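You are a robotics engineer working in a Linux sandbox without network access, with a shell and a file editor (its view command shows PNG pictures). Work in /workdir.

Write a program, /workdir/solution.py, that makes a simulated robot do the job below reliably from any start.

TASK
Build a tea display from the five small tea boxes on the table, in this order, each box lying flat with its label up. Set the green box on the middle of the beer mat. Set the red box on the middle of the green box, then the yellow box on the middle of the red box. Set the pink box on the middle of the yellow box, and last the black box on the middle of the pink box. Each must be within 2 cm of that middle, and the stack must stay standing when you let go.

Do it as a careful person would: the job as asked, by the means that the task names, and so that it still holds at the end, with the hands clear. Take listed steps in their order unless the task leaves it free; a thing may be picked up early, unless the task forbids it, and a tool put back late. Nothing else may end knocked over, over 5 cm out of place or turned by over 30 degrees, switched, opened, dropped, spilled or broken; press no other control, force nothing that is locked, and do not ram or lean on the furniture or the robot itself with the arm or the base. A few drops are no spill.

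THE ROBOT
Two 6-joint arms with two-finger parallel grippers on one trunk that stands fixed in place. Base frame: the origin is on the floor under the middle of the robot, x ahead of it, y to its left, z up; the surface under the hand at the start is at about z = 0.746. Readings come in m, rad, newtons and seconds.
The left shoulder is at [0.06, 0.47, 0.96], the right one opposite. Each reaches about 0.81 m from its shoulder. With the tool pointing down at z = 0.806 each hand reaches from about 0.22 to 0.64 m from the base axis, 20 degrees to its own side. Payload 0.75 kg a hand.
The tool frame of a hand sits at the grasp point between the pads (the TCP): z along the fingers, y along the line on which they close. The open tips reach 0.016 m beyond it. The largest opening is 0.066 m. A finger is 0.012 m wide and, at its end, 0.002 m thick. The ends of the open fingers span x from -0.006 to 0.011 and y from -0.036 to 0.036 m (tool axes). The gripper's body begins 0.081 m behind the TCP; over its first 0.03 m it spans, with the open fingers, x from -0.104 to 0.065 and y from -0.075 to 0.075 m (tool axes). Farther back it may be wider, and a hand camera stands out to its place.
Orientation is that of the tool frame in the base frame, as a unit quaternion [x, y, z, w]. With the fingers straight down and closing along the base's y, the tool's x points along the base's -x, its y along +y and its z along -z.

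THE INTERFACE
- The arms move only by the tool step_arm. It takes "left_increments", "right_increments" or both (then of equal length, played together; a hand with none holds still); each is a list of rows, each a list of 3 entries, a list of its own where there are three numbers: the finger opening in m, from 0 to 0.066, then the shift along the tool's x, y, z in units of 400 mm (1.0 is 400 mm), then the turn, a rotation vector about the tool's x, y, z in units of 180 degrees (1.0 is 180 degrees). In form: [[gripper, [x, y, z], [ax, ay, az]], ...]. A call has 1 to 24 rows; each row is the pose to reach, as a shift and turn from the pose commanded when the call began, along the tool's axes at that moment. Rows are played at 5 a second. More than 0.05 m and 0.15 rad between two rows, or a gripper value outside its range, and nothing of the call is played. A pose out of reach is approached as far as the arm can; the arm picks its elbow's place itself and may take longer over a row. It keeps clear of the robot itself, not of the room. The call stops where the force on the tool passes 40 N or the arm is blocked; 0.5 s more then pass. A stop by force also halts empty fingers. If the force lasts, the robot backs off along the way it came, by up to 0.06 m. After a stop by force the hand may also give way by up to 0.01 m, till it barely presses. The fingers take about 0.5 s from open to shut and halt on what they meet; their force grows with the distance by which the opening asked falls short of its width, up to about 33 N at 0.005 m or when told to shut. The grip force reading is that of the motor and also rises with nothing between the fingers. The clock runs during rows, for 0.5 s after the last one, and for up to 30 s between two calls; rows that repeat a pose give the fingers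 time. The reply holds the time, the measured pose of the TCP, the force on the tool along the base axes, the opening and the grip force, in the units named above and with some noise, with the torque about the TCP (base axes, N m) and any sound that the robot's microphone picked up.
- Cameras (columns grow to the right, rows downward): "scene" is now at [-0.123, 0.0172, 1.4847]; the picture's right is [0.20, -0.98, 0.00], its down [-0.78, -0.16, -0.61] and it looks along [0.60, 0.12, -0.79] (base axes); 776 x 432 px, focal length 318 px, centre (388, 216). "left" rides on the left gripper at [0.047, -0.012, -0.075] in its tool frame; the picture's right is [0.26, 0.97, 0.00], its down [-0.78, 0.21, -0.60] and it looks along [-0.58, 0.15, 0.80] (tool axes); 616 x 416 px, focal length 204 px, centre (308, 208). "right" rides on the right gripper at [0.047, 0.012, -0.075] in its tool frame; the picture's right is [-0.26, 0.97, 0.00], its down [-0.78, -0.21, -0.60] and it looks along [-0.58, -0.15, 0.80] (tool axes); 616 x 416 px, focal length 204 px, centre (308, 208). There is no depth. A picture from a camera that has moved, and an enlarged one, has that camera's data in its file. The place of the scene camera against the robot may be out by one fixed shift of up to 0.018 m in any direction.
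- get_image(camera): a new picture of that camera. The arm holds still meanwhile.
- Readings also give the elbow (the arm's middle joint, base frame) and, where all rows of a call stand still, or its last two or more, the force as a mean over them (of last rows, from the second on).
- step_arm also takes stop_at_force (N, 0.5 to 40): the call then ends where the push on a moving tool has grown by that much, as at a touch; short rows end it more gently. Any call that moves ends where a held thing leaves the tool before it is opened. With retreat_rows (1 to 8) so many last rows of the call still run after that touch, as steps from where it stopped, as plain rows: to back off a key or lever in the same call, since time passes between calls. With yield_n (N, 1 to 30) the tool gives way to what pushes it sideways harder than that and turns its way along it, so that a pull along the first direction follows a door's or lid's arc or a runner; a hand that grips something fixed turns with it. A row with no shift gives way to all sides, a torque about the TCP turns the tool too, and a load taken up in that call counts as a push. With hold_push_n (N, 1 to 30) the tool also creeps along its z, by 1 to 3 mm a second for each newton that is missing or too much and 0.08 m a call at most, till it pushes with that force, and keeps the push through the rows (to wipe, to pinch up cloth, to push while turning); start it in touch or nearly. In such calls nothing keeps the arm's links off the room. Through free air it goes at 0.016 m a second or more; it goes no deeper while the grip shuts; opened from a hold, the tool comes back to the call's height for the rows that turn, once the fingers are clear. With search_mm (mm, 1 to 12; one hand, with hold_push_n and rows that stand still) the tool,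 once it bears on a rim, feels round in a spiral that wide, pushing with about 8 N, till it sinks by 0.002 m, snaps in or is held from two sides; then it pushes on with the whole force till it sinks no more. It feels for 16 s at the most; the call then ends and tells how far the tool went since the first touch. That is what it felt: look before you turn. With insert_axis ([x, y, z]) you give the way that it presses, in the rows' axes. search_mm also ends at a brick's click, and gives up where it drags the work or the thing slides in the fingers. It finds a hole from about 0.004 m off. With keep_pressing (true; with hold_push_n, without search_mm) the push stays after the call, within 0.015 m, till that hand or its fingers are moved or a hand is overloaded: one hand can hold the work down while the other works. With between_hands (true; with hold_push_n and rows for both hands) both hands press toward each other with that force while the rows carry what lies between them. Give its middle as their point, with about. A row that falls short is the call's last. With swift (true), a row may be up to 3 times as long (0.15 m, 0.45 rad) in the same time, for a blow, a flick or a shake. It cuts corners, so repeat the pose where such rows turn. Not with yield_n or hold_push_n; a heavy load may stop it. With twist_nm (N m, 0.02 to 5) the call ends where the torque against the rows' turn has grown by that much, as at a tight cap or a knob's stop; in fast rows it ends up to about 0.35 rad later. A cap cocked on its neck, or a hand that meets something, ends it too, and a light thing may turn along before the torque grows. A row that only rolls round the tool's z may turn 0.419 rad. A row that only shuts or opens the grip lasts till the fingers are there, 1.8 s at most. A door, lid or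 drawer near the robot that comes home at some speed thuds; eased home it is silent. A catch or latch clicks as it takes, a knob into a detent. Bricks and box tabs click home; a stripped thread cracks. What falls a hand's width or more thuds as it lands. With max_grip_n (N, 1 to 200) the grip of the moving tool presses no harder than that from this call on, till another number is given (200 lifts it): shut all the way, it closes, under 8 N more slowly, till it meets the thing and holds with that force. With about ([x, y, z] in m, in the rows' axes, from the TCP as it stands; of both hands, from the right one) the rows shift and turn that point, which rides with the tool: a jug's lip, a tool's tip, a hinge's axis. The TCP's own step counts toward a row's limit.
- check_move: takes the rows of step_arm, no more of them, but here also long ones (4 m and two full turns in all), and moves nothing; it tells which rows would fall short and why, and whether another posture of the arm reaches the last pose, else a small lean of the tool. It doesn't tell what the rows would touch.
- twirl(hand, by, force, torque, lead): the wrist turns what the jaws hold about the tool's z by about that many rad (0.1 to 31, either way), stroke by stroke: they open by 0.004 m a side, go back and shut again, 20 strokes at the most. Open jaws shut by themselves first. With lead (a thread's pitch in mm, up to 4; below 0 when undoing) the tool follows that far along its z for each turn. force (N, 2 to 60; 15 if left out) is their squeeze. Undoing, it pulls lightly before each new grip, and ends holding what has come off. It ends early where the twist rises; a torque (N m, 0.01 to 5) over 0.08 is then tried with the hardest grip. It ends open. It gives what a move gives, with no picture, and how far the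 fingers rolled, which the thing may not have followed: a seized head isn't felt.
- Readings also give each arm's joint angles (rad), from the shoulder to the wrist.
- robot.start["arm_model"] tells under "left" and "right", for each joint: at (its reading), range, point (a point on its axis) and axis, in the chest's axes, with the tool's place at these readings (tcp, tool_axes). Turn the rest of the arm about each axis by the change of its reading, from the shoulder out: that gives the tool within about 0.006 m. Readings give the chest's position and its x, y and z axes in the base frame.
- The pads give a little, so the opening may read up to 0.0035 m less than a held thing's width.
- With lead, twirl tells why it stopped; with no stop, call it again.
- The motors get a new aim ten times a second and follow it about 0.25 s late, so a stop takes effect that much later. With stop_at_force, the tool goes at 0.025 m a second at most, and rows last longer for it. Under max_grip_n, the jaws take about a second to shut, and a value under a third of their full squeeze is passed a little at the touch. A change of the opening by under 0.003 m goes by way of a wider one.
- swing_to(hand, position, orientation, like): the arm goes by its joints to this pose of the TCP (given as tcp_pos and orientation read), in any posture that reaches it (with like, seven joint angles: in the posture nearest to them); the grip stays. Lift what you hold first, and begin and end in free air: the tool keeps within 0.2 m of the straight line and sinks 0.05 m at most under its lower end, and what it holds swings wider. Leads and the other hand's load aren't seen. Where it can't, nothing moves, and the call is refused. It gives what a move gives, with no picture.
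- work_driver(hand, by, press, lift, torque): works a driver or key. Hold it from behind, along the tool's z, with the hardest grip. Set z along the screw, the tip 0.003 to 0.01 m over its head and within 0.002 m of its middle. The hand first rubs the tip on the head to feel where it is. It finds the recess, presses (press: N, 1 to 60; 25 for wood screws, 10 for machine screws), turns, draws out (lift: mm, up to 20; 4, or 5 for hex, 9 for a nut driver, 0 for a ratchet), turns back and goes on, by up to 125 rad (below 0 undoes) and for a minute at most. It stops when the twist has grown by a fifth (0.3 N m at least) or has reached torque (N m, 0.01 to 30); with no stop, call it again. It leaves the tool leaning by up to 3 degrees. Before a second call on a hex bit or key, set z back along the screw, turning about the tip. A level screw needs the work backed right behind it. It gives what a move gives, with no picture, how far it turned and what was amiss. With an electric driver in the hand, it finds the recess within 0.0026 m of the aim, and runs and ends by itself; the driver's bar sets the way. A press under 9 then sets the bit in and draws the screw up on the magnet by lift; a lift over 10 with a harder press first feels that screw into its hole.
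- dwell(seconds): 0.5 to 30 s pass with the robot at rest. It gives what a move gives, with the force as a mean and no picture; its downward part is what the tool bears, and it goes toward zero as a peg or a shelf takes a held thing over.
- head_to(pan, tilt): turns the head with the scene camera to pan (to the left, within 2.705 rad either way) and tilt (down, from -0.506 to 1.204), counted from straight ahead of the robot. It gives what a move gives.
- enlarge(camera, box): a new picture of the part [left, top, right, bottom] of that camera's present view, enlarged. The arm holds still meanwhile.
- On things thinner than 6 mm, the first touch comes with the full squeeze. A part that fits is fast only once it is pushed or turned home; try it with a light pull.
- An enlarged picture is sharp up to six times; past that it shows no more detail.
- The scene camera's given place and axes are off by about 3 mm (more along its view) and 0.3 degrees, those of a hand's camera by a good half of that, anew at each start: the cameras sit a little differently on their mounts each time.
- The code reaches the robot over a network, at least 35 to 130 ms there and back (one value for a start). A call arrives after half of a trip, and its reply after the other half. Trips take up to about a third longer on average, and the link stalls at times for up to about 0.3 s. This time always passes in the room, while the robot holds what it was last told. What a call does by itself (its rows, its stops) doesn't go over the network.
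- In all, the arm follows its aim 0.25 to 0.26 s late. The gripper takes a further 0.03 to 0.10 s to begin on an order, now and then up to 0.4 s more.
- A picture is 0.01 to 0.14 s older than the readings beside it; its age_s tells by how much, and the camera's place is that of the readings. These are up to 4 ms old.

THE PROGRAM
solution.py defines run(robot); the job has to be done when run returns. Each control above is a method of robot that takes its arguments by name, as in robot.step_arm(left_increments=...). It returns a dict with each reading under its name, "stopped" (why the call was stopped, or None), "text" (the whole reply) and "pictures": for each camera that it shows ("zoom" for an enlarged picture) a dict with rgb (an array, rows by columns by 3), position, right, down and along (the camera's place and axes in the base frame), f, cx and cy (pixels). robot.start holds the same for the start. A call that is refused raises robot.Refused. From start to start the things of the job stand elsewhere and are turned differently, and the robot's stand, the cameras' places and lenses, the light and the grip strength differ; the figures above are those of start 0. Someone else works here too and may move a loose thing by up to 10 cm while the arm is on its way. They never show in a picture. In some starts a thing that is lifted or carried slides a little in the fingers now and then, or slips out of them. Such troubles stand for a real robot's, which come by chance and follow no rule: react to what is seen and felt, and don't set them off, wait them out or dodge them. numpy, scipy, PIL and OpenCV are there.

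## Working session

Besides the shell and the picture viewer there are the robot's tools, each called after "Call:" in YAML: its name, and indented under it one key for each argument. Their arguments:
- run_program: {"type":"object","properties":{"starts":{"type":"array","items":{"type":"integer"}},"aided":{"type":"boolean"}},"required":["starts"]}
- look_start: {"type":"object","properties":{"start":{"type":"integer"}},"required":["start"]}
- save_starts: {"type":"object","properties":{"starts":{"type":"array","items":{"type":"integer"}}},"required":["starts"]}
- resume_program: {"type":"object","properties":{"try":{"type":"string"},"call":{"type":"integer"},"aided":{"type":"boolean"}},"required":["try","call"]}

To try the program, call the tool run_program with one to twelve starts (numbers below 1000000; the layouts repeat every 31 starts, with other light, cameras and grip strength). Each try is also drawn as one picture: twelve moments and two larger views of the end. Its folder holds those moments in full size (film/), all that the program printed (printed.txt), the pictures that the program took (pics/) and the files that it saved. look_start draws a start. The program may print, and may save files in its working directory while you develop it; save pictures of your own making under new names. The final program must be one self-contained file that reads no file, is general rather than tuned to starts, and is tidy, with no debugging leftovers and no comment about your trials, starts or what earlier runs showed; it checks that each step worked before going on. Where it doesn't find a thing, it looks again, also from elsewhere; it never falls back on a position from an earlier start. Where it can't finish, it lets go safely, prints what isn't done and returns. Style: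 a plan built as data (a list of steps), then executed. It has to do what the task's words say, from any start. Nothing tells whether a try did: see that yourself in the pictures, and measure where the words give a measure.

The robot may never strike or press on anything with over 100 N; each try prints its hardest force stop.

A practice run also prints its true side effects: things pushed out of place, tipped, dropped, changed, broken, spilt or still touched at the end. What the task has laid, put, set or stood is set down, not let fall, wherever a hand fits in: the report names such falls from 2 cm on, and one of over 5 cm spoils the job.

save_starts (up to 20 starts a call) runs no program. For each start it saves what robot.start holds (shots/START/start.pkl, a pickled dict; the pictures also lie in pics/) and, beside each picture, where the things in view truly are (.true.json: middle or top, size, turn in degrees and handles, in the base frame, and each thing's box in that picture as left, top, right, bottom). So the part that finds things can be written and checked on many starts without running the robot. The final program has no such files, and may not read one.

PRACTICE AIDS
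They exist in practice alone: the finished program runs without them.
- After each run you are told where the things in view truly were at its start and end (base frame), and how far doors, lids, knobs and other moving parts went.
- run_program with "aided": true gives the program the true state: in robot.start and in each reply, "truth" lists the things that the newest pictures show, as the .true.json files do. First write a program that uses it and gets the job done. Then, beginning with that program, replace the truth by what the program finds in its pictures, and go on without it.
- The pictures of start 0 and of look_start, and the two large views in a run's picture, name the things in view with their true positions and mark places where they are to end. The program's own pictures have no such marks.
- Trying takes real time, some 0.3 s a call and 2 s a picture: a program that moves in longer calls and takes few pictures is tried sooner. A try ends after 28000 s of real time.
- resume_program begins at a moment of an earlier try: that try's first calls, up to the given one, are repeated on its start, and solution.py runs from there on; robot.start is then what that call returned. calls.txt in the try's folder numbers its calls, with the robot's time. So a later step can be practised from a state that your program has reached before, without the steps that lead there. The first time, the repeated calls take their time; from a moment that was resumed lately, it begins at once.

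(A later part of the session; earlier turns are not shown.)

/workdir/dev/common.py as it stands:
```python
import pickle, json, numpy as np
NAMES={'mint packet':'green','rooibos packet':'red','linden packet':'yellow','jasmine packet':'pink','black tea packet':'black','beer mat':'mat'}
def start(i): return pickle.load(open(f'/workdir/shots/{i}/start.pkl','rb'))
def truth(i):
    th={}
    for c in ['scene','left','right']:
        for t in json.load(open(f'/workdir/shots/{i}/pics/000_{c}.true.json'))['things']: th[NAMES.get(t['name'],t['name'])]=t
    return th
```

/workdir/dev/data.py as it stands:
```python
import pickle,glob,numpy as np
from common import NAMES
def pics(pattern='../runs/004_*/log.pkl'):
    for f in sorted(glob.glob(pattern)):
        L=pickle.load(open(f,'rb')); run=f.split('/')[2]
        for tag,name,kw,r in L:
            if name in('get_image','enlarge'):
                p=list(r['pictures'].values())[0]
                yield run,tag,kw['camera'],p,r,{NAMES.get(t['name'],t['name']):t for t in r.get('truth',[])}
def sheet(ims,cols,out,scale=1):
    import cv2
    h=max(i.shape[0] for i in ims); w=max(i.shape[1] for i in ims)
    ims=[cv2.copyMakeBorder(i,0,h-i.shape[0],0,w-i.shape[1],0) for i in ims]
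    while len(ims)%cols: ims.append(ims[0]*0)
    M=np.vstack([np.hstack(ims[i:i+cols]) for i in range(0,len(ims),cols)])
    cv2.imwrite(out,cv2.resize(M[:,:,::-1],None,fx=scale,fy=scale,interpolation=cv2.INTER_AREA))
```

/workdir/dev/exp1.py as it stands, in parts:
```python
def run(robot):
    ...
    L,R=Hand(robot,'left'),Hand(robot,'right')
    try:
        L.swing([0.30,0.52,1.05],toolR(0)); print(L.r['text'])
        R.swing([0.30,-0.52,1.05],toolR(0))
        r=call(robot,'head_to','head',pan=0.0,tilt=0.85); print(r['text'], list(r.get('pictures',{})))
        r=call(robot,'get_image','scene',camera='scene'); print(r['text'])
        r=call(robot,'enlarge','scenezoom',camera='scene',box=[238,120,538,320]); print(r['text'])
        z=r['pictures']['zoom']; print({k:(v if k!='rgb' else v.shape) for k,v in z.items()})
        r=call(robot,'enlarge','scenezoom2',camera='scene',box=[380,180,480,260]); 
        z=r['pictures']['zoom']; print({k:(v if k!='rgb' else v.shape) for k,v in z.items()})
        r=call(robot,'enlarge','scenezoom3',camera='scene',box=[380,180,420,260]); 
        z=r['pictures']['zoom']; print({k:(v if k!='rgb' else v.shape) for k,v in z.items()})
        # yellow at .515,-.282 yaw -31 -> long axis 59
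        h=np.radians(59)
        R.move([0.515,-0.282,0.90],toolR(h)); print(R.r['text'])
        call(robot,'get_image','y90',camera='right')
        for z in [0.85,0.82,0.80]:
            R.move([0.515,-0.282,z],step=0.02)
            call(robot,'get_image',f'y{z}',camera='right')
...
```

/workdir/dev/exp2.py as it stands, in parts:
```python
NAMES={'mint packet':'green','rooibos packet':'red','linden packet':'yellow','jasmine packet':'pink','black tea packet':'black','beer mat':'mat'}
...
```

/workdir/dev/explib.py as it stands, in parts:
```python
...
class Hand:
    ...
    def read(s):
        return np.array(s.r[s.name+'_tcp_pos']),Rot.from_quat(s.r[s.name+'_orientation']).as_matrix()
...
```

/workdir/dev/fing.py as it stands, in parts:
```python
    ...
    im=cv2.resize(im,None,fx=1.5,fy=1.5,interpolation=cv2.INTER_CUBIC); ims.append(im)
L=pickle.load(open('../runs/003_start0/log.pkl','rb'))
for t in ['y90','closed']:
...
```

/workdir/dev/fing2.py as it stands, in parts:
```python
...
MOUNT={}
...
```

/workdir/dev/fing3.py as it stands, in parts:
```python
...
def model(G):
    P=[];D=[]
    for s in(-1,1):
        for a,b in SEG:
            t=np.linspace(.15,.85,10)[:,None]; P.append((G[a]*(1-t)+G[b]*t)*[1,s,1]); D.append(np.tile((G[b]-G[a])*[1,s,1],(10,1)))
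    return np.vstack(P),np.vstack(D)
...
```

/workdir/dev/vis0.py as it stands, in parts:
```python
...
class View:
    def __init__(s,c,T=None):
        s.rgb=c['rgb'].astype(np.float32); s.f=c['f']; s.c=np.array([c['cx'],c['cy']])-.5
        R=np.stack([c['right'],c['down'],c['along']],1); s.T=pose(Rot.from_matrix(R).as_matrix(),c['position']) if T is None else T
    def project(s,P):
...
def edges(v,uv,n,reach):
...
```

```bash
cd /workdir/dev; cat > p1_base.py <<'E'
"""Builds a display of five tea boxes, stacked on a beer mat.

The head camera finds the things.  Each grasp and each setting down is then
steered by the hand's own camera, because the arm's readings are too coarse
for a 60 mm box in a 66 mm opening.  Lengths are in m, angles in rad, and a
pose is a 4 x 4 matrix in the base frame unless its name says otherwise.
"""
import itertools
from collections import namedtuple

import cv2
import numpy as np
from numpy.linalg import inv, norm
from scipy import ndimage
from scipy.spatial.transform import Rotation

# ---------------------------------------------------------------- the job

Step = namedtuple("Step", "box onto")
PLAN = [
    Step("green", "mat"),
    Step("red", "green"),
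    Step("yellow", "red"),
    Step("pink", "yellow"),
    Step("black", "pink"),
]
BOXES = [step.box for step in PLAN]
TOLERANCE = 0.02

TABLE_Z = 0.746
BOX_HALF = np.array([0.030, 0.035, 0.014])  # the label runs along x
MAT_HALF = np.array([0.0475, 0.0475, 0.0015])
LABEL_HALF = np.array([0.027, 0.010])
DISC_RADIUS = 0.0335
UP = np.array([0.0, 0.0, 1.0])
DEG = np.pi / 180


class Trouble(Exception):
    """An attempt failed; the robot looks again and makes a new one."""


# ---------------------------------------------------------------- geometry

def pose(axes=np.eye(3), place=(0, 0, 0)):
    matrix = np.eye(4)
    matrix[:3, :3], matrix[:3, 3] = axes, place
    return matrix


def turn(vector):
    return Rotation.from_rotvec(vector).as_matrix()


def turn_of(axes):
    return Rotation.from_matrix(axes[:3, :3]).as_rotvec()


def rot_z(angle):
    c, s = np.cos(angle), np.sin(angle)
    return np.array([[c, -s, 0], [s, c, 0], [0, 0, 1]])


def rot_y(angle):
    c, s = np.cos(angle), np.sin(angle)
    return np.array([[c, 0, s], [0, 1, 0], [-s, 0, c]])


def apply(frame, points):
    return np.asarray(points) @ frame[:3, :3].T + frame[:3, 3]


def shifted(frame, shift):
    return pose(frame[:3, :3], frame[:3, 3] + shift)


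def between(a, b, share):
    axes = turn(share * turn_of(b[:3, :3] @ a[:3, :3].T)) @ a[:3, :3]
    return pose(axes, a[:3, 3] + share * (b[:3, 3] - a[:3, 3]))


def wrap(angle, period=2 * np.pi):
    return (angle + period / 2) % period - period / 2


def bearing(vector):
    return np.arctan2(vector[1], vector[0])


def yaw_of(frame):
    return bearing(frame[:3, 0])


def apart(a, b):
    """The distance between two poses, seen from above."""
    return norm(a[:2, 3] - b[:2, 3])


def half_size(name):
    return MAT_HALF if name == "mat" else BOX_HALF


def corners(half):
    return np.array(list(itertools.product((-1, 1), repeat=3))) * half


def ramp(value, zero, one):
    return np.clip((value - zero) / (one - zero), 0, 1)


E
cat > p2_vision.py <<'E'
# ---------------------------------------------------------------- pictures

# Hue (middle and half width, degrees), saturation and brightness ranges.
SHADES = {
    "green": ((130, 42), (0.17, 2), (0.08, 2)),
    "red": ((0, 17), (0.38, 2), (0.12, 2)),
    "yellow": ((60, 17), (0.28, 2), (0.2, 2)),
    "pink": ((-42, 42), (0.09, 0.55), (0.3, 2)),
    "black": ((0, 360), (-1, 0.3), (-1, 0.55)),
    "pale": ((0, 360), (-1, 0.22), (0.45, 2)),
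}


def shade(rgb, name):
    """How well each colour of a picture fits a named one, from 0 to 1."""
    hsv = cv2.cvtColor((rgb + 4) / np.float32(259), cv2.COLOR_RGB2HSV)
    hue, sat, val = np.moveaxis(hsv, -1, 0)
    (middle, width), sats, vals = SHADES[name]
    fit = ramp(abs(wrap(hue - middle, 360)), width + 3, width - 3)
    for value, (low, high) in ((sat, sats), (val, vals)):
        fit = fit * ramp(value, low - 0.04, low + 0.04) * ramp(value, high + 0.04, high - 0.04)
    return fit.astype(np.float32)


class View:
    """A picture with its camera's pose and a mask of what is hidden in it."""

    def __init__(self, picture, camera=None):
        self.rgb = np.asarray(picture["rgb"], np.float32)
        self.focal = picture["f"]
        self.centre = np.array([picture["cx"], picture["cy"]]) - 0.5
        self.camera = camera_pose(picture) if camera is None else camera
        self.clear = np.ones(self.rgb.shape[:2], np.float32)

    def project(self, points):
        local = (np.asarray(points) - self.camera[:3, 3]) @ self.camera[:3, :3]
        return self.centre + self.focal * local[..., :2] / np.maximum(local[..., 2:], 0.004)

    def colours(self, pixels):
        return cv2.remap(self.rgb, pixels.astype(np.float32), None, cv2.INTER_LINEAR,
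                         borderMode=cv2.BORDER_REPLICATE)

    def shows(self, pixels):
        return cv2.remap(self.clear, pixels.astype(np.float32), None, cv2.INTER_LINEAR)

    def hide(self, points, margin):
        """Masks the convex body with these corners, and a margin in pixels."""
        hull = cv2.convexHull(np.clip(self.project(points), -2e4, 2e4).round().astype(np.int32))
        cv2.fillConvexPoly(self.clear, hull, 0)
        cv2.polylines(self.clear, [hull], True, 0, max(1, int(2 * margin)))

    def pixels_per_m(self, point):
        return self.focal / max((point - self.camera[:3, 3]) @ self.camera[:3, 2], 0.02)


def camera_pose(picture):
    axes = np.stack([picture["right"], picture["down"], picture["along"]], axis=1)
    return pose(Rotation.from_matrix(axes).as_matrix(), picture["position"])


# Sample points on a thing's edges, the edges' directions, steps that lead
# out of the coloured side, and the colour of that side.
Outline = namedtuple("Outline", "points along outward colour")


def line_samples(start, end, outward, colour, count):
    share = np.linspace(0.1, 0.9, count)[:, None]
    start, end = np.asarray(start, float), np.asarray(end, float)
    return Outline(start + share * (end - start), np.tile((end - start) / norm(end - start), (count, 1)),
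                   np.tile(outward, (count, 1)), np.full(count, colour))


def joined(outlines):
    return Outline(*map(np.concatenate, zip(*outlines)))


def outline(name, eye, marked=True):
    """The silhouette of a thing seen from eye (in its own frame), and its print."""
    half, axes, parts = half_size(name), np.eye(3), []
    colour = "pale" if name == "mat" else name
    for i, j, k in ((0, 1, 2), (1, 2, 0), (2, 0, 1)):
        for a, b in itertools.product((-1, 1), repeat=2):
            if (a * eye[i] > half[i]) != (b * eye[j] > half[j]) and half[k] > 0.01:
                outward = a * axes[i] + b * axes[j]
                middle, reach = outward * (half - BEVEL), axes[k] * half[k]
                parts.append(line_samples(middle - reach, middle + reach, outward, colour, int(400 * half[k])))
    if marked and eye[2] > half[2] + 0.15 * norm(eye):
        top = UP * half[2]
        if name == "mat":
            angles = np.linspace(0, 2 * np.pi, 48, endpoint=False)
            spokes = np.stack([np.cos(angles), np.sin(angles), 0 * angles], axis=1)
            parts.append(Outline(top + DISC_RADIUS * spokes, np.cross(UP, spokes), spokes, np.full(48, "green")))
        else:
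            for (i, k), side in itertools.product(((0, 1), (1, 0)), (-1, 1)):
                middle, reach = top + side * axes[i] * LABEL_HALF[i], axes[k] * LABEL_HALF[k]
                parts.append(line_samples(middle - reach, middle + reach, -side * axes[i], colour,
                                          int(500 * LABEL_HALF[k])))
    return joined(parts)
BEVEL=0.0002


def edge_offsets(view, pixels, normals, colours, reach):
    """Along each normal, how far off the given colour ends, and whether it does."""
    steps = np.arange(-reach - 2, reach + 2.01, 0.5)
    line = pixels[:, None] + steps[:, None] * normals[:, None]
    across = (normals[:, ::-1] * (1, -1))[:, None]
    profile = sum(view.colours(line + k * across) for k in (-1, 0, 1)) / 3
    inside = np.zeros(profile.shape[:2])
    for colour in set(colours):
        inside[colours == colour] = shade(profile[colours == colour], colour)
    level = np.sqrt(profile + 4)
    contrast = norm(level[:, 6:-2] - level[:, 2:-6], axis=2)
    before, after, steps = inside[:, :-8], inside[:, 8:], steps[4:-4]
    merit = contrast * before * (1.1 - after) * (1 - 0.4 * (steps / reach) ** 2)
    rows, best = np.arange(len(pixels)), merit.argmax(axis=1)
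    near = np.clip(best[:, None] + np.arange(-2, 3), 1, len(steps) - 2)
    peak = near[rows, contrast[rows[:, None], near].argmax(axis=1)]
    a, b, c = (contrast[rows, peak + k] for k in (-1, 0, 1))
    fraction = np.clip(0.5 * (a - c) / np.minimum(a - 2 * b + c, -1e-6), -1, 1)
    return steps[peak] + 0.5 * fraction, merit[rows, best] > 0.25


# share: of the visible outline, the part that lies on edges of the picture.
Fit = namedtuple("Fit", "pose share visible")


def fit_outline(view, model, guess, slack, reach=0.005):
    """Moves a thing's pose till its outline lies on the picture's edges.

    model(eye) gives the outline; slack is how far the guess may be out, in
    shift along and turn about the axes of the view's frame.
    """
    change, frame = np.zeros(6), guess
    reach = max(reach * view.pixels_per_m(guess[:3, 3]), 3)
    for span in np.geomspace(reach, 2, 7):
        shape = model(apply(inv(frame), view.camera[:3, 3]))
        pixels = view.project(apply(frame, shape.points))
        normals = (view.project(apply(frame, shape.points + 1e-4 * shape.along)) - pixels)[:, ::-1] * (1, -1)
        outward = view.project(apply(frame, shape.points + 1e-4 * shape.outward)) - pixels
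        normals *= (np.sign((normals * outward).sum(axis=1) + 1e-12) / (norm(normals, axis=1) + 1e-12))[:, None]
        visible = view.shows(pixels[None])[0] > 0.99
        offsets, found = edge_offsets(view, pixels, normals, shape.colour, np.ceil(span))
        targets = pixels + offsets[:, None] * normals
        found &= visible & (view.shows(targets[None])[0] > 0.99)
        for _ in range(3):
            points = apply(frame, shape.points)
            pixels = view.project(points)
            misses = ((targets - pixels) * normals).sum(axis=1)
            by_shift = np.stack([((view.project(points + 1e-5 * axis) - pixels) * normals).sum(axis=1) / 1e-5
                                 for axis in np.eye(3)], axis=1)
            slope = np.hstack([by_shift, np.cross(points - frame[:3, 3], by_shift)])
            weight = found / (1 + (misses / (0.35 * span)) ** 2) ** 2 / span ** 2
            stiffness = 1 / np.asarray(slack) ** 2
            change += np.linalg.solve(slope.T * weight @ slope + np.diag(stiffness),
                                      slope.T * weight @ misses - stiffness * change)
            frame = pose(turn(change[3:]) @ guess[:3, :3], guess[:3, 3] + change[:3])
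    close = max(1.2, 0.0005 * view.pixels_per_m(frame[:3, 3]))
    return Fit(frame, (found & (abs(misses) < close)).sum() / max(visible.sum(), 1), visible.mean())


def pattern_masks(name, yaw, cell):
    """Where a thing's top shows which colour, as weights seen from above."""
    side = np.arange(-int(0.066 / cell), int(0.066 / cell) + 1) * cell
    x, y, _ = np.moveaxis(np.stack(np.broadcast_arrays(side[:, None], side, 0.0), axis=-1) @ rot_z(yaw), -1, 0)
    if name == "mat":
        radius = np.hypot(x, y)
        border = (np.maximum(abs(x), abs(y)) < MAT_HALF[0] - cell / 2) & (radius > DISC_RADIUS + cell)
        return [("green", radius < DISC_RADIUS - cell), ("pale", border)]
    flanks = [(abs(x) < BOX_HALF[0]) & (abs(y - at) < 0.011) for at in (-0.023, 0.023)]
    return [(name, flanks[0]), (name, flanks[1]), ("pale", (abs(x) < LABEL_HALF[0]) & (abs(y) < LABEL_HALF[1]))]


def search_level(view, name, middle, radius, yaws, cell=0.002):
    """The likeliest poses of a thing that lies level, at about middle's height."""
    side = np.arange(-radius - 0.05, radius + 0.05, cell)
    grid = middle + np.stack(np.broadcast_arrays(side[:, None], side, half_size(name)[2]), axis=-1)
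    pixels = view.project(grid)
    rgb, shown = view.colours(pixels), view.shows(pixels)
    own = "green" if name == "mat" else name
    fits = {own: shade(rgb, own)}
    fits["pale"] = shade(rgb, "pale") * (1 - fits[own])
    if name != "mat":
        fits["pale"] = cv2.morphologyEx(fits["pale"], cv2.MORPH_CLOSE, np.ones((3, 3)))
    scores = np.ones((len(yaws),) + shown.shape, np.float32)
    for score, yaw in zip(scores, yaws):
        for colour, mask in pattern_masks(name, yaw, cell):
            weights = (mask / mask.sum()).astype(np.float32)
            score *= cv2.filter2D(fits[colour] * shown + 0.6 * (1 - shown), -1, weights, borderType=cv2.BORDER_CONSTANT)
    best, found = scores.max(axis=0) * shown, []
    while len(found) < 3 and best.max() > 0.12:
        i, j = np.unravel_index(best.argmax(), best.shape)
        found.append(pose(rot_z(yaws[scores[:, i, j].argmax()]), (*grid[i, j, :2], middle[2])))
        best[norm(grid[..., :2] - grid[i, j, :2], axis=-1) < 0.03] = 0
    return found


def find_level(view, name, middle, radius, yaws, slack):
    """The best fit of a level thing with its print up, or None."""
    for guess in search_level(view, name, middle, radius, yaws):
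        fit = fit_outline(view, lambda eye: outline(name, eye), guess, slack)
        if fit.share > 0.55 and fit.visible > 0.45:
            return fit
    return None


E
cat > tv.py <<'E'
from data import *
import time
exec(open('p1_base.py').read()); exec(open('p2_vision.py').read())
from fing2 import MOUNT
np.set_printoptions(suppress=True,precision=2,linewidth=200)
def draw(v,fit,name,im=None,col=(0,255,255)):
    im=v.rgb.astype(np.uint8).copy() if im is None else im
    if fit is not None:
        T=fit.pose if hasattr(fit,'pose') else fit
        o=outline(name,apply(inv(T),v.camera[:3,3]))
        for u in v.project(apply(T,o.points)): cv2.circle(im,tuple(np.round(np.clip(u,-1e4,1e4)*16).astype(int)),14,col,-1,cv2.LINE_AA,4)
    return im
def tpose(t): return pose(rot_z(t['yaw']*DEG),t['centre'])
if __name__=='__main__':
  ims=[]
  for run,tag,cam,c,r,T in pics():
    if tag not in('things','table'): continue
    v=View(c); im=None; t0=time.time(); E=[]
    for n in BOXES+['mat']:
        f=find_level(v,n,np.array([.55,0,TABLE_Z+half_size(n)[2]]),.45,np.arange(0,90 if n=='mat' else 180,15)*DEG,[.02,.02,1e-4,1e-3,1e-3,.3])
        if f is None: print('MISS',run,tag,n); continue
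        im=draw(v,f,n,im); E.append([*(f.pose[:2,3]-T[n]['centre'][:2])*1e3,wrap(yaw_of(f.pose)/DEG-T[n]['yaw'],90 if n=='mat' else 180),f.share])
    E=np.array(E); print(run,tag,round(time.time()-t0,2),'mean',E.mean(0),'std',E.std(0),'share',E[:,3])
    if tag=='things': ims.append(im)
  sheet(ims[:6],2,'a.png')
E
python3 tv.py
```

```text
004_start1 table 2.43 mean [10.79  1.65  0.06  0.92] std [0.44 0.51 0.27 0.07] share [0.94 0.98 0.92 0.92 1.   0.77]
004_start1 things 2.44 mean [10.96  1.63  0.01  0.87] std [0.46 0.54 0.31 0.1 ] share [0.94 0.94 0.91 0.89 0.89 0.66]
004_start11 table 2.33 mean [19.28  6.21 -0.1   0.91] std [2.53 2.85 0.51 0.08] share [0.95 0.89 1.   0.88 0.99 0.76]
004_start11 things 2.35 mean [19.58  6.32 -0.2   0.86] std [2.74 2.99 0.45 0.12] share [0.94 0.91 0.98 0.78 0.94 0.62]
004_start17 table 2.35 mean [-4.61 -1.66 -0.61  0.94] std [1.4  1.91 0.3  0.09] share [0.99 0.96 1.   0.96 1.   0.73]
004_start17 things 2.46 mean [-4.45 -1.58 -0.48  0.91] std [1.38 1.97 0.26 0.13] share [0.95 1.   0.95 0.95 0.99 0.61]
004_start20 table 2.49 mean [ 6.46 -3.82  0.27  0.9 ] std [1.77 1.3  0.36 0.06] share [0.89 0.96 0.94 0.94 0.92 0.77]
004_start20 things 2.48 mean [ 6.54 -3.63  0.26  0.86] std [1.68 1.42 0.42 0.08] share [0.94 0.88 0.91 0.93 0.83 0.71]
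004_start27 table 2.46 mean [1.82 7.66 0.31 0.91] std [1.53 0.74 0.54 0.07] share [1.   0.94 0.96 0.92 0.88 0.77]
004_start27 things 2.4 mean [1.74 7.67 0.2  0.82] std [1.49 0.7  0.42 0.11] share [0.9  0.81 0.9  0.89 0.84 0.6 ]
004_start3 table 2.41 mean [6.38 3.29 0.19 0.91] std [2.81 3.59 0.66 0.11] share [1.   0.95 0.85 1.   1.   0.69]
MISS 004_start3 things mat
004_start3 things 2.41 mean [6.02 3.13 0.04 0.92] std [3.07 3.91 0.67 0.08] share [1.   0.97 0.77 0.89 0.96]
004_start30 table 2.43 mean [13.85  1.8  -0.02  0.93] std [1.76 1.89 0.46 0.09] share [0.99 0.97 0.98 0.97 0.97 0.73]
004_start30 things 2.34 mean [13.85  1.74  0.05  0.88] std [1.65 1.89 0.43 0.12] share [0.98 0.93 0.89 0.95 0.92 0.63]
004_start4 table 2.13 mean [11.19  4.85 -0.08  0.9 ] std [0.69 0.97 0.68 0.07] share [1.   0.91 0.87 0.88 0.97 0.77]
004_start4 things 2.14 mean [11.17  4.75 -0.16  0.89] std [0.63 0.97 0.35 0.1 ] share [0.96 0.95 0.95 0.89 0.94 0.69]
004_start5 table 2.07 mean [13.92  8.66  0.16  0.9 ] std [2.63 3.12 0.53 0.09] share [0.96 0.89 1.   0.81 0.99 0.76]
MISS 004_start5 things mat
004_start5 things 2.14 mean [13.39  8.69  0.09  0.91] std [2.56 3.39 0.53 0.07] share [0.98 0.93 0.94 0.78 0.92]
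004_start8 table 2.06 mean [ 1.9  -3.2   0.33  0.84] std [0.97 2.32 0.3  0.14] share [0.94 0.86 0.84 0.96 0.92 0.56]
MISS 004_start8 things mat
004_start8 things 2.22 mean [ 2.3  -2.81  0.31  0.89] std [1.29 2.24 0.23 0.04] share [0.91 0.9  0.82 0.87 0.95]
```

```bash
cd /workdir/dev; cat > dims.py <<'E'
from tv import *
L=pickle.load(open('../runs/003_start0/log.pkl','rb'))
T={NAMES[t['name']]:t for t in L[0][3]['truth']}
from scipy.optimize import least_squares
ims=[]
for tag,names in (('scenezoom2',['red','yellow','green','mat']),('scenezoom3',['pink','red','black','mat'])):
    c=[r for t,n,k,r in L if t==tag][0]['pictures']['zoom']; v=View(c)
    for n in names:
        f=find_level(v,n,np.array(T[n]['centre']),.04,np.arange(0,180,15)*DEG,[.02,.02,1e-4,1e-3,1e-3,.3])
        P=f.pose if f else fit_outline(v,lambda e:outline(n,e),search_level(v,n,np.array(T[n]['centre']),.04,np.arange(0,180,15)*DEG)[0],[.02,.02,1e-4,1e-3,1e-3,.3]).pose
        print(n,(P[:3,3]-T[n]['centre'])*1e3)
        a=np.arange(-.055,.0551,.00025); X,Y=np.meshgrid(a,a); im=v.colours(v.project(apply(P,np.stack([X,Y,X*0+half_size(n)[2]],-1)))).astype(np.uint8)
        for k in range(-5,6):
            im[220+40*k,::4]=(0,255,255); im[::4,220+40*k]=(0,255,255)
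        ims.append(im)
        # measure edges
        def meas(pts,out,col):
            pts=np.array(pts); px=v.project(apply(P,pts)); o=v.project(apply(P,pts+np.array(out)*1e-3))-px; s=norm(o,axis=1); e,ok=edge_offsets(v,px,o/s[:,None],np.full(len(px),col),5)
            return np.median((e/s)[ok]) if ok.any() else np.nan
        h=half_size(n); t=np.linspace(-.8,.8,15)
        if n!='mat':
            print('  label x',[round(27-meas([[s*.027,k*.01,h[2]] for k in t],[[-s,0,0]],n),2) for s in(-1,1)],'y',[round(10-meas([[k*.027,s*.01,h[2]] for k in t],[[0,-s,0]],n),2) for s in(-1,1)])
        else:
            an=np.linspace(0,6.28,40); sp=np.stack([np.cos(an),np.sin(an),0*an],1); print('  disc',33.5+meas(sp*.0335+[0,0,h[2]],sp,'green'))
        col='pale' if n=='mat' else n
        print('  top x',[round(h[0]*1e3+meas([[s*h[0],k*h[1],h[2]] for k in t],[[s,0,0]],col),2) for s in(-1,1)],'y',[round(h[1]*1e3+meas([[k*h[0],s*h[1],h[2]] for k in t],[[0,s,0]],col),2) for s in(-1,1)])
sheet(ims,4,'a.png')
E
python3 dims.py
```

```text
red [ 5.33 -9.99  0.  ]
  label x [np.float64(25.51), np.float64(26.09)] y [np.float64(9.96), np.float64(10.03)]
  top x [np.float64(30.02), np.float64(30.56)] y [np.float64(34.99), np.float64(35.47)]
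yellow [  5.68 -12.97   0.  ]
  label x [np.float64(25.93), np.float64(25.71)] y [np.float64(9.98), np.float64(10.06)]
  top x [np.float64(29.76), np.float64(30.4)] y [np.float64(35.56), np.float64(35.15)]
green [  7.55 -12.26   0.  ]
  label x [np.float64(25.85), np.float64(25.71)] y [np.float64(10.04), np.float64(9.99)]
  top x [np.float64(30.38), np.float64(29.89)] y [np.float64(34.71), np.float64(35.72)]
mat [  8.6  -11.08  -0.  ]
  disc 36.56208080936485
  top x [np.float64(47.82), np.float64(48.42)] y [np.float64(46.13), np.float64(49.85)]
pink [ 5.78 -7.09  0.  ]
  label x [np.float64(25.71), np.float64(25.82)] y [np.float64(9.95), np.float64(10.04)]
  top x [np.float64(30.35), np.float64(30.0)] y [np.float64(35.07), np.float64(35.38)]
red [  5.27 -10.07   0.  ]
  label x [np.float64(25.4), np.float64(26.18)] y [np.float64(9.97), np.float64(10.06)]
  top x [np.float64(29.92), np.float64(30.67)] y [np.float64(34.98), np.float64(35.49)]
black [ 4.27 -9.57  0.  ]
  label x [np.float64(26.05), np.float64(25.46)] y [np.float64(9.99), np.float64(10.02)]
  top x [np.float64(30.68), np.float64(29.65)] y [np.float64(35.02), np.float64(35.31)]
mat [  9.01 -10.04  -0.  ]
  disc 36.30332532383574
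  top x [np.float64(48.96), np.float64(47.29)] y [np.float64(46.17), np.float64(49.82)]
```

View /workdir/dev/a.png

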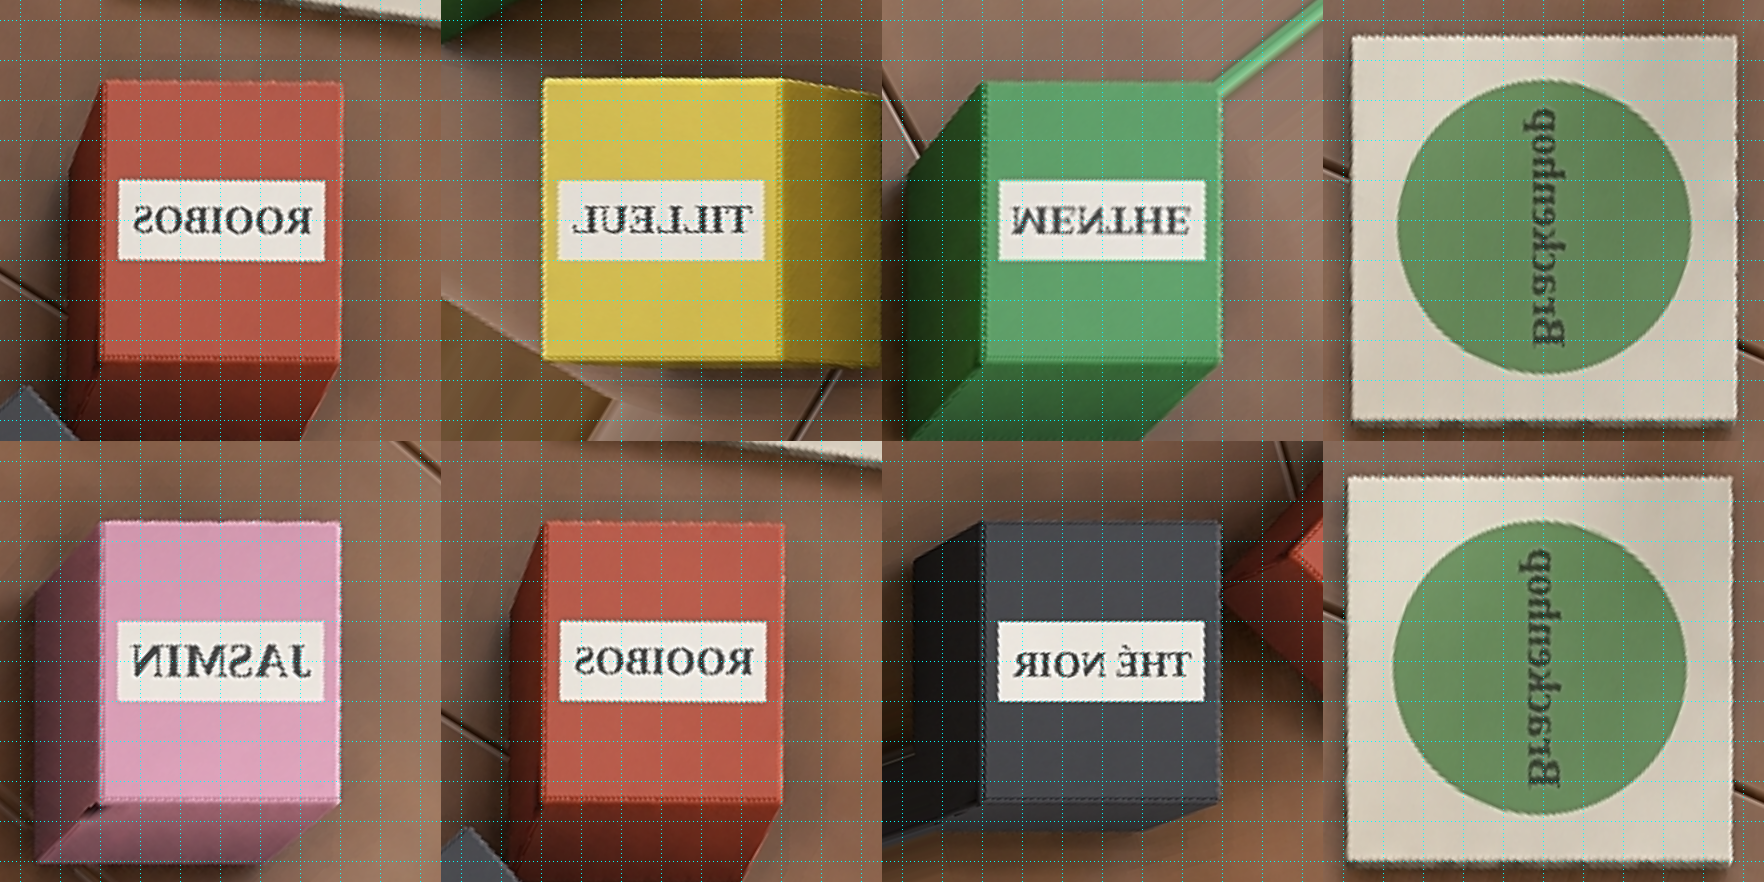

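```bash
cd /workdir/dev; sed -i 's/^LABEL_HALF.*/LABEL_HALF = np.array([0.0256, 0.0099])/; s/^DISC_RADIUS.*/DISC_RADIUS = 0.0361/' p1_base.py
python3 - <<'E'
s=open('p2_vision.py').read()
a=s.index('def outline(name'); b=s.index('def edge_offsets')
s=s[:a]+'''def rectangle(half, height, colour, sense, spacing):
    """The edges of a level rectangle, coloured inside (sense 1) or outside (-1)."""
    axes, parts = np.eye(3), []
    for (i, k), side in itertools.product(((0, 1), (1, 0)), (-1, 1)):
        middle, reach = UP * height + side * axes[i] * half[i], axes[k] * half[k]
        parts.append(line_samples(middle - reach, middle + reach, sense * side * axes[i], colour,
                                  int(2 * half[k] / spacing)))
    return joined(parts)


def outline(name, eye):
    """The edges of a thing that show from eye, both in the thing's own frame."""
    if name == "mat":
        angles = np.linspace(0, 2 * np.pi, 48, endpoint=False)
        spokes = np.stack([np.cos(angles), np.sin(angles), 0 * angles], axis=1)
        disc = Outline(UP * MAT_HALF[2] + DISC_RADIUS * spokes, np.cross(UP, spokes), spokes, np.full(48, "green"))
        return joined([disc, rectangle(MAT_HALF, MAT_HALF[2], "pale", 1, 0.008)])
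    half, axes, parts = BOX_HALF, np.eye(3), []
    for i, j, k in ((0, 1, 2), (1, 2, 0), (2, 0, 1)):
        for a, b in itertools.product((-1, 1), repeat=2):
            if (a * eye[i] > half[i]) != (b * eye[j] > half[j]):
                outward = a * axes[i] + b * axes[j]
                middle, reach = outward * half, axes[k] * half[k]
                parts.append(line_samples(middle - reach, middle + reach, outward, name, int(400 * half[k])))
    if eye[2] - half[2] > 0.15 * norm(eye):
        parts.append(rectangle(LABEL_HALF, half[2], name, -1, 0.004))
    return joined(parts)


# One finger in the tool frame, with y counted outward from its pad: the three
# edges that the hand camera sees at its tip, and the corners of its body.
FINGER_EDGES = [
    ((0.0084, 0.0036, 0.0159), (0.0146, 0.0170, -0.015), (1, 1, 0)),
    ((0.0089, 0.0, 0.0159), (-0.0009, 0.0, 0.0159), (0, 0, 1)),
    ((-0.0009, 0.0, 0.0159), (-0.0121, 0.0031, -0.015), (-1, 0, 0)),
]
FINGER_BODY = np.array([(-0.001, 0, 0.016), (0.009, 0, 0.016), (0.0084, 0.0036, 0.016),
                        (-0.027, 0.005, -0.058), (0.029, 0.002, -0.055), (0.0225, 0.035, -0.055)])


def finger_points(points, opening, side):
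    return (np.asarray(points) + (0, opening / 2, 0)) * (1, side, 1)


def finger_outline(opening):
    return joined([line_samples(finger_points(start, opening, side), finger_points(end, opening, side),
                                np.multiply(outward, (1, side, 1)), "black", 10)
                   for side in (-1, 1) for start, end, outward in FINGER_EDGES])


'''+s[b:]
open('p2_vision.py','w').write(s)
E
cat > th.py <<'E'
from tv import *
off=pickle.load(open('off.pkl','rb'))
ims=[]; rows=[]
for run,tag,cam,c,r,T in pics():
    if tag[-2:] not in('81','87'): continue
    n=tag[:-2]; M=pose(MOUNT[cam][1],MOUNT[cam][0]); tool=camera_pose(c)@inv(M)
    v=View(c,M); ff=fit_outline(v,lambda e:finger_outline(.066),np.eye(4),[.002]*3+[1e-4]*3,reach=.004)
    o=-ff.pose[:3,3]; 
    M=shifted(M,off[run,cam]); v=View(c,tool@M)
    for s in(-1,1): v.hide(apply(tool,finger_points(FINGER_BODY,.066,s)),3)
    if n not in T: continue
    t0=time.time()
    f=find_level(v,n,np.array(T[n]['centre']),.04,(T[n]['yaw']+np.arange(-10,11,5))*DEG,[.01,.01,.01,.05,.05,.1])
    im=draw(v,f,n); im[v.clear<1]//=2
    if f is None: print('MISS',run,tag); ims.insert(0,im); continue
    if tag[-2:]=='81': ims.append(im)
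    true=tpose(T[n])@inv(f.pose)@tool
    e=(true[:3,3]-tool[:3,3])*1e3; w=turn_of(inv(tool)@true)/DEG
    print(run[4:].ljust(8),cam[0],tag.ljust(9),'share %.2f vis %.2f'%(f.share,f.visible),'dp',np.round(e,1),'rot(tool)',np.round(w,1),'  finger',np.round((o-off[run,cam])*1e3,1),round(ff.share,2))
sheet(ims[:16],4,'a.png',.75)
E
python3 th.py > th.txt; grep -c MISS th.txt; grep -E "MISS|start1 |start20 |start17 |start3 " th.txt
```

```text
3
start1   r green87   share 0.99 vis 0.74 dp [-1.7  3.1  3.3] rot(tool) [-1.1 -1.  -3.5]   finger [-1.   0.4  2.5] 0.72
start1   r green81   share 0.99 vis 1.00 dp [-2.   4.1  3.4] rot(tool) [-1.  -0.9 -3.6]   finger [-0.9  0.4  2.6] 0.65
start1   l mat87     share 1.00 vis 1.00 dp [ 2.9  2.1 -1.3] rot(tool) [-1.8  0.   5.1]   finger [ 0.  -0.  -0.1] 1.0
start1   l mat81     share 1.00 vis 0.96 dp [ 1.8  0.7 -1.5] rot(tool) [-2.2  0.1  5.3]   finger [ 0.1  0.  -0.1] 1.0
start1   l red87     share 1.00 vis 1.00 dp [ 2.9  2.  -0.2] rot(tool) [-0.1  1.3  4.7]   finger [ 0.   0.  -0.2] 1.0
start1   l red81     share 0.99 vis 1.00 dp [ 1.1  0.5 -0.4] rot(tool) [-0.8  1.4  5. ]   finger [ 0.1 -0.  -0.3] 1.0
start1   r yellow87  share 0.95 vis 1.00 dp [1.3 2.1 0.2] rot(tool) [ 0.2 -0.1 -3.6]   finger [-1.   0.5  2.4] 0.67
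start1   r yellow81  share 1.00 vis 1.00 dp [0.3 2.  0.6] rot(tool) [ 0.3 -0.2 -3.6]   finger [-1.1  0.5  2.3] 0.7
start1   l pink87    share 1.00 vis 1.00 dp [ 3.4  3.9 -0.3] rot(tool) [-0.8 -0.4  5.5]   finger [ 0.   0.  -0.1] 1.0
start1   l pink81    share 1.00 vis 1.00 dp [ 1.9  1.4 -0.4] rot(tool) [-1.1 -0.4  5.9]   finger [ 0.1 -0.  -0.3] 1.0
start1   l black87   share 0.87 vis 1.00 dp [ 4.3  2.  -1. ] rot(tool) [-0.3 -1.7  4.8]   finger [ 0.   0.  -0.1] 1.0
start1   l black81   share 1.00 vis 1.00 dp [ 1.8  0.3 -0.4] rot(tool) [-0.5 -3.3  5.2]   finger [ 0.1  0.  -0.2] 1.0
start17  l green87   share 0.96 vis 1.00 dp [ 0.8 -0.8 -0.2] rot(tool) [-0.   0.5 -0.1]   finger [0. 0. 0.] 1.0
start17  l green81   share 0.94 vis 1.00 dp [ 0.  -0.9  0. ] rot(tool) [-0.2  0.4  0.1]   finger [ 0.  0. -0.] 1.0
start17  l mat87     share 1.00 vis 1.00 dp [ 0.2 -1.  -0.2] rot(tool) [-0.5 -0.   0.1]   finger [-0.1 -0.   0. ] 0.95
start17  l mat81     share 1.00 vis 0.96 dp [-0.3 -1.5 -0.3] rot(tool) [-0.8 -0.   0.2]   finger [-0.1  0.   0.2] 0.95
start17  r red87     share 0.98 vis 1.00 dp [-0.7  3.5  1. ] rot(tool) [ 0.  -1.9  4.7]   finger [ 0.  -0.  -0.1] 1.0
start17  r red81     share 0.88 vis 1.00 dp [-1.8  4.2  1.2] rot(tool) [ 0.4 -2.   4.6]   finger [ 0.1  0.  -0.2] 1.0
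start17  l yellow87  share 1.00 vis 0.79 dp [-1.9 -2.1  0.7] rot(tool) [-0.6 -0.8  0.2]   finger [-0.1  0.   0.1] 0.98
start17  l yellow81  share 1.00 vis 0.99 dp [-1.3 -2.6  0.7] rot(tool) [-0.2 -0.4  0.2]   finger [-0.   0.   0.1] 0.97
start17  r pink87    share 0.95 vis 0.97 dp [-0.1  5.7  3.5] rot(tool) [ 1.5 -0.7  4.3]   finger [ 0.  0. -0.] 1.0
start17  r pink81    share 0.95 vis 1.00 dp [-1.6  3.6  4. ] rot(tool) [ 0.6 -2.1  4.4]   finger [ 0.   0.  -0.1] 1.0
start17  l black87   share 0.96 vis 0.77 dp [-2.3 -1.5  1.9] rot(tool) [-0.1 -0.3  0.3]   finger [-0.   0.   0.1] 1.0
start17  l black81   share 0.96 vis 1.00 dp [-2.6 -2.2  1.3] rot(tool) [-0.5 -0.   0.5]   finger [0.  0.  0.1] 1.0
start20  r green87   share 0.94 vis 1.00 dp [ 1.5 -3.6  0.4] rot(tool) [-0.9  0.9 -0.4]   finger [ 0.2 -0.  -0.2] 0.7
start20  r green81   share 0.91 vis 0.99 dp [ 1.5 -4.8  0.2] rot(tool) [-1.1  0.8 -0.1]   finger [ 0.2 -0.  -0.3] 0.7
start20  r mat87     share 1.00 vis 0.89 dp [ 2.4 -5.   0. ] rot(tool) [-1.1  0.4  0.1]   finger [ 0.   0.1 -0.3] 0.73
start20  r mat81     share 1.00 vis 0.93 dp [ 3.1 -5.3  0.3] rot(tool) [-1.1  0.5  0.3]   finger [ 0.   0.1 -0.3] 0.8
start20  l red87     share 0.96 vis 1.00 dp [ 3.2 -0.8 -0.2] rot(tool) [-0.3  0.4 -1.9]   finger [-0.   0.   0.2] 0.95
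start20  l red81     share 1.00 vis 0.84 dp [0.5 3.  0.6] rot(tool) [-1.2  0.5 -0.9]   finger [-0.3 -0.1  0.8] 0.7
start20  r yellow87  share 0.98 vis 1.00 dp [ 0.3 -3.5  0.8] rot(tool) [ 0.2  1.6 -0.4]   finger [ 0.9  1.  -2.5] 0.53
start20  r yellow81  share 0.99 vis 1.00 dp [ 0.9 -4.1  1.5] rot(tool) [ 0.3  1.5 -0.2]   finger [ 1.   1.1 -2.5] 0.48
start20  l pink87    share 1.00 vis 1.00 dp [ 3.3  0.2 -0.1] rot(tool) [ 0.1  0.2 -1.2]   finger [-0.   0.   0.1] 0.95
start20  l pink81    share 1.00 vis 1.00 dp [ 1.3 -0.3  0.3] rot(tool) [-0.2  0.1 -1.1]   finger [ 0.  -0.  -0.2] 1.0
start20  l black87   share 0.94 vis 1.00 dp [1.9 1.2 2.2] rot(tool) [ 0.1 -1.3 -0.9]   finger [-0.1 -0.1  0.5] 0.73
start20  l black81   share 0.90 vis 1.00 dp [ 0.9 -0.3  1. ] rot(tool) [-0.3 -1.4 -0.9]   finger [-0.  -0.1  0. ] 0.98
start3   r green87   share 0.91 vis 1.00 dp [-1.4 -6.2 -0.3] rot(tool) [ 0.4 -1.5 -7.3]   finger [ 0.  -0.1 -0. ] 0.9
start3   r green81   share 0.99 vis 1.00 dp [-0.2 -3.6  0.8] rot(tool) [ 0.8 -1.8 -7.6]   finger [-0.   0.   0.1] 0.97
start3   r mat87     share 1.00 vis 1.00 dp [ 2.3 -6.1 -4.4] rot(tool) [ 0.7  1.1 -6.1]   finger [-0.   0.   0.2] 0.83
start3   r mat81     share 0.99 vis 0.97 dp [ 1.3 -3.7 -3.6] rot(tool) [ 1.3  1.5 -6.6]   finger [-0.1 -0.   0.2] 0.92
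start3   l red87     share 1.00 vis 1.00 dp [-1.   3.1 -2.6] rot(tool) [0.2 1.3 0.7]   finger [-0. -0.  0.] 0.82
start3   l red81     share 0.91 vis 0.96 dp [-0.8  1.1 -1.9] rot(tool) [-0.4  1.5  0.7]   finger [-0.1 -0.   0. ] 0.8
start3   r yellow87  share 1.00 vis 1.00 dp [ 2.6 -8.9 -1. ] rot(tool) [ 0.7 -1.  -7.1]   finger [-0.  -0.   0.1] 0.98
start3   r yellow81  share 0.98 vis 0.98 dp [ 2.4 -5.9 -0.5] rot(tool) [ 1.2 -1.1 -7.5]   finger [-0.  0. -0.] 0.95
start3   l pink87    share 1.00 vis 1.00 dp [0.1 4.6 0.7] rot(tool) [-0.6 -0.6  0.6]   finger [ 0.   0.  -0.1] 0.95
start3   l pink81    share 0.93 vis 0.80 dp [0.7 3.9 1.3] rot(tool) [-1.1 -0.   0.2]   finger [ 0.  0. -0.] 0.97
start3   l black87   share 0.94 vis 1.00 dp [2.4 6.6 2.1] rot(tool) [0.1 0.1 0.4]   finger [ 0.   0.  -0.1] 1.0
start3   l black81   share 0.83 vis 1.00 dp [2.9 3.4 2.7] rot(tool) [-0.1  1.2  0.8]   finger [ 0.  -0.  -0.3] 1.0
MISS 004_start5 green81
MISS 004_start5 yellow87
MISS 004_start5 yellow81
```

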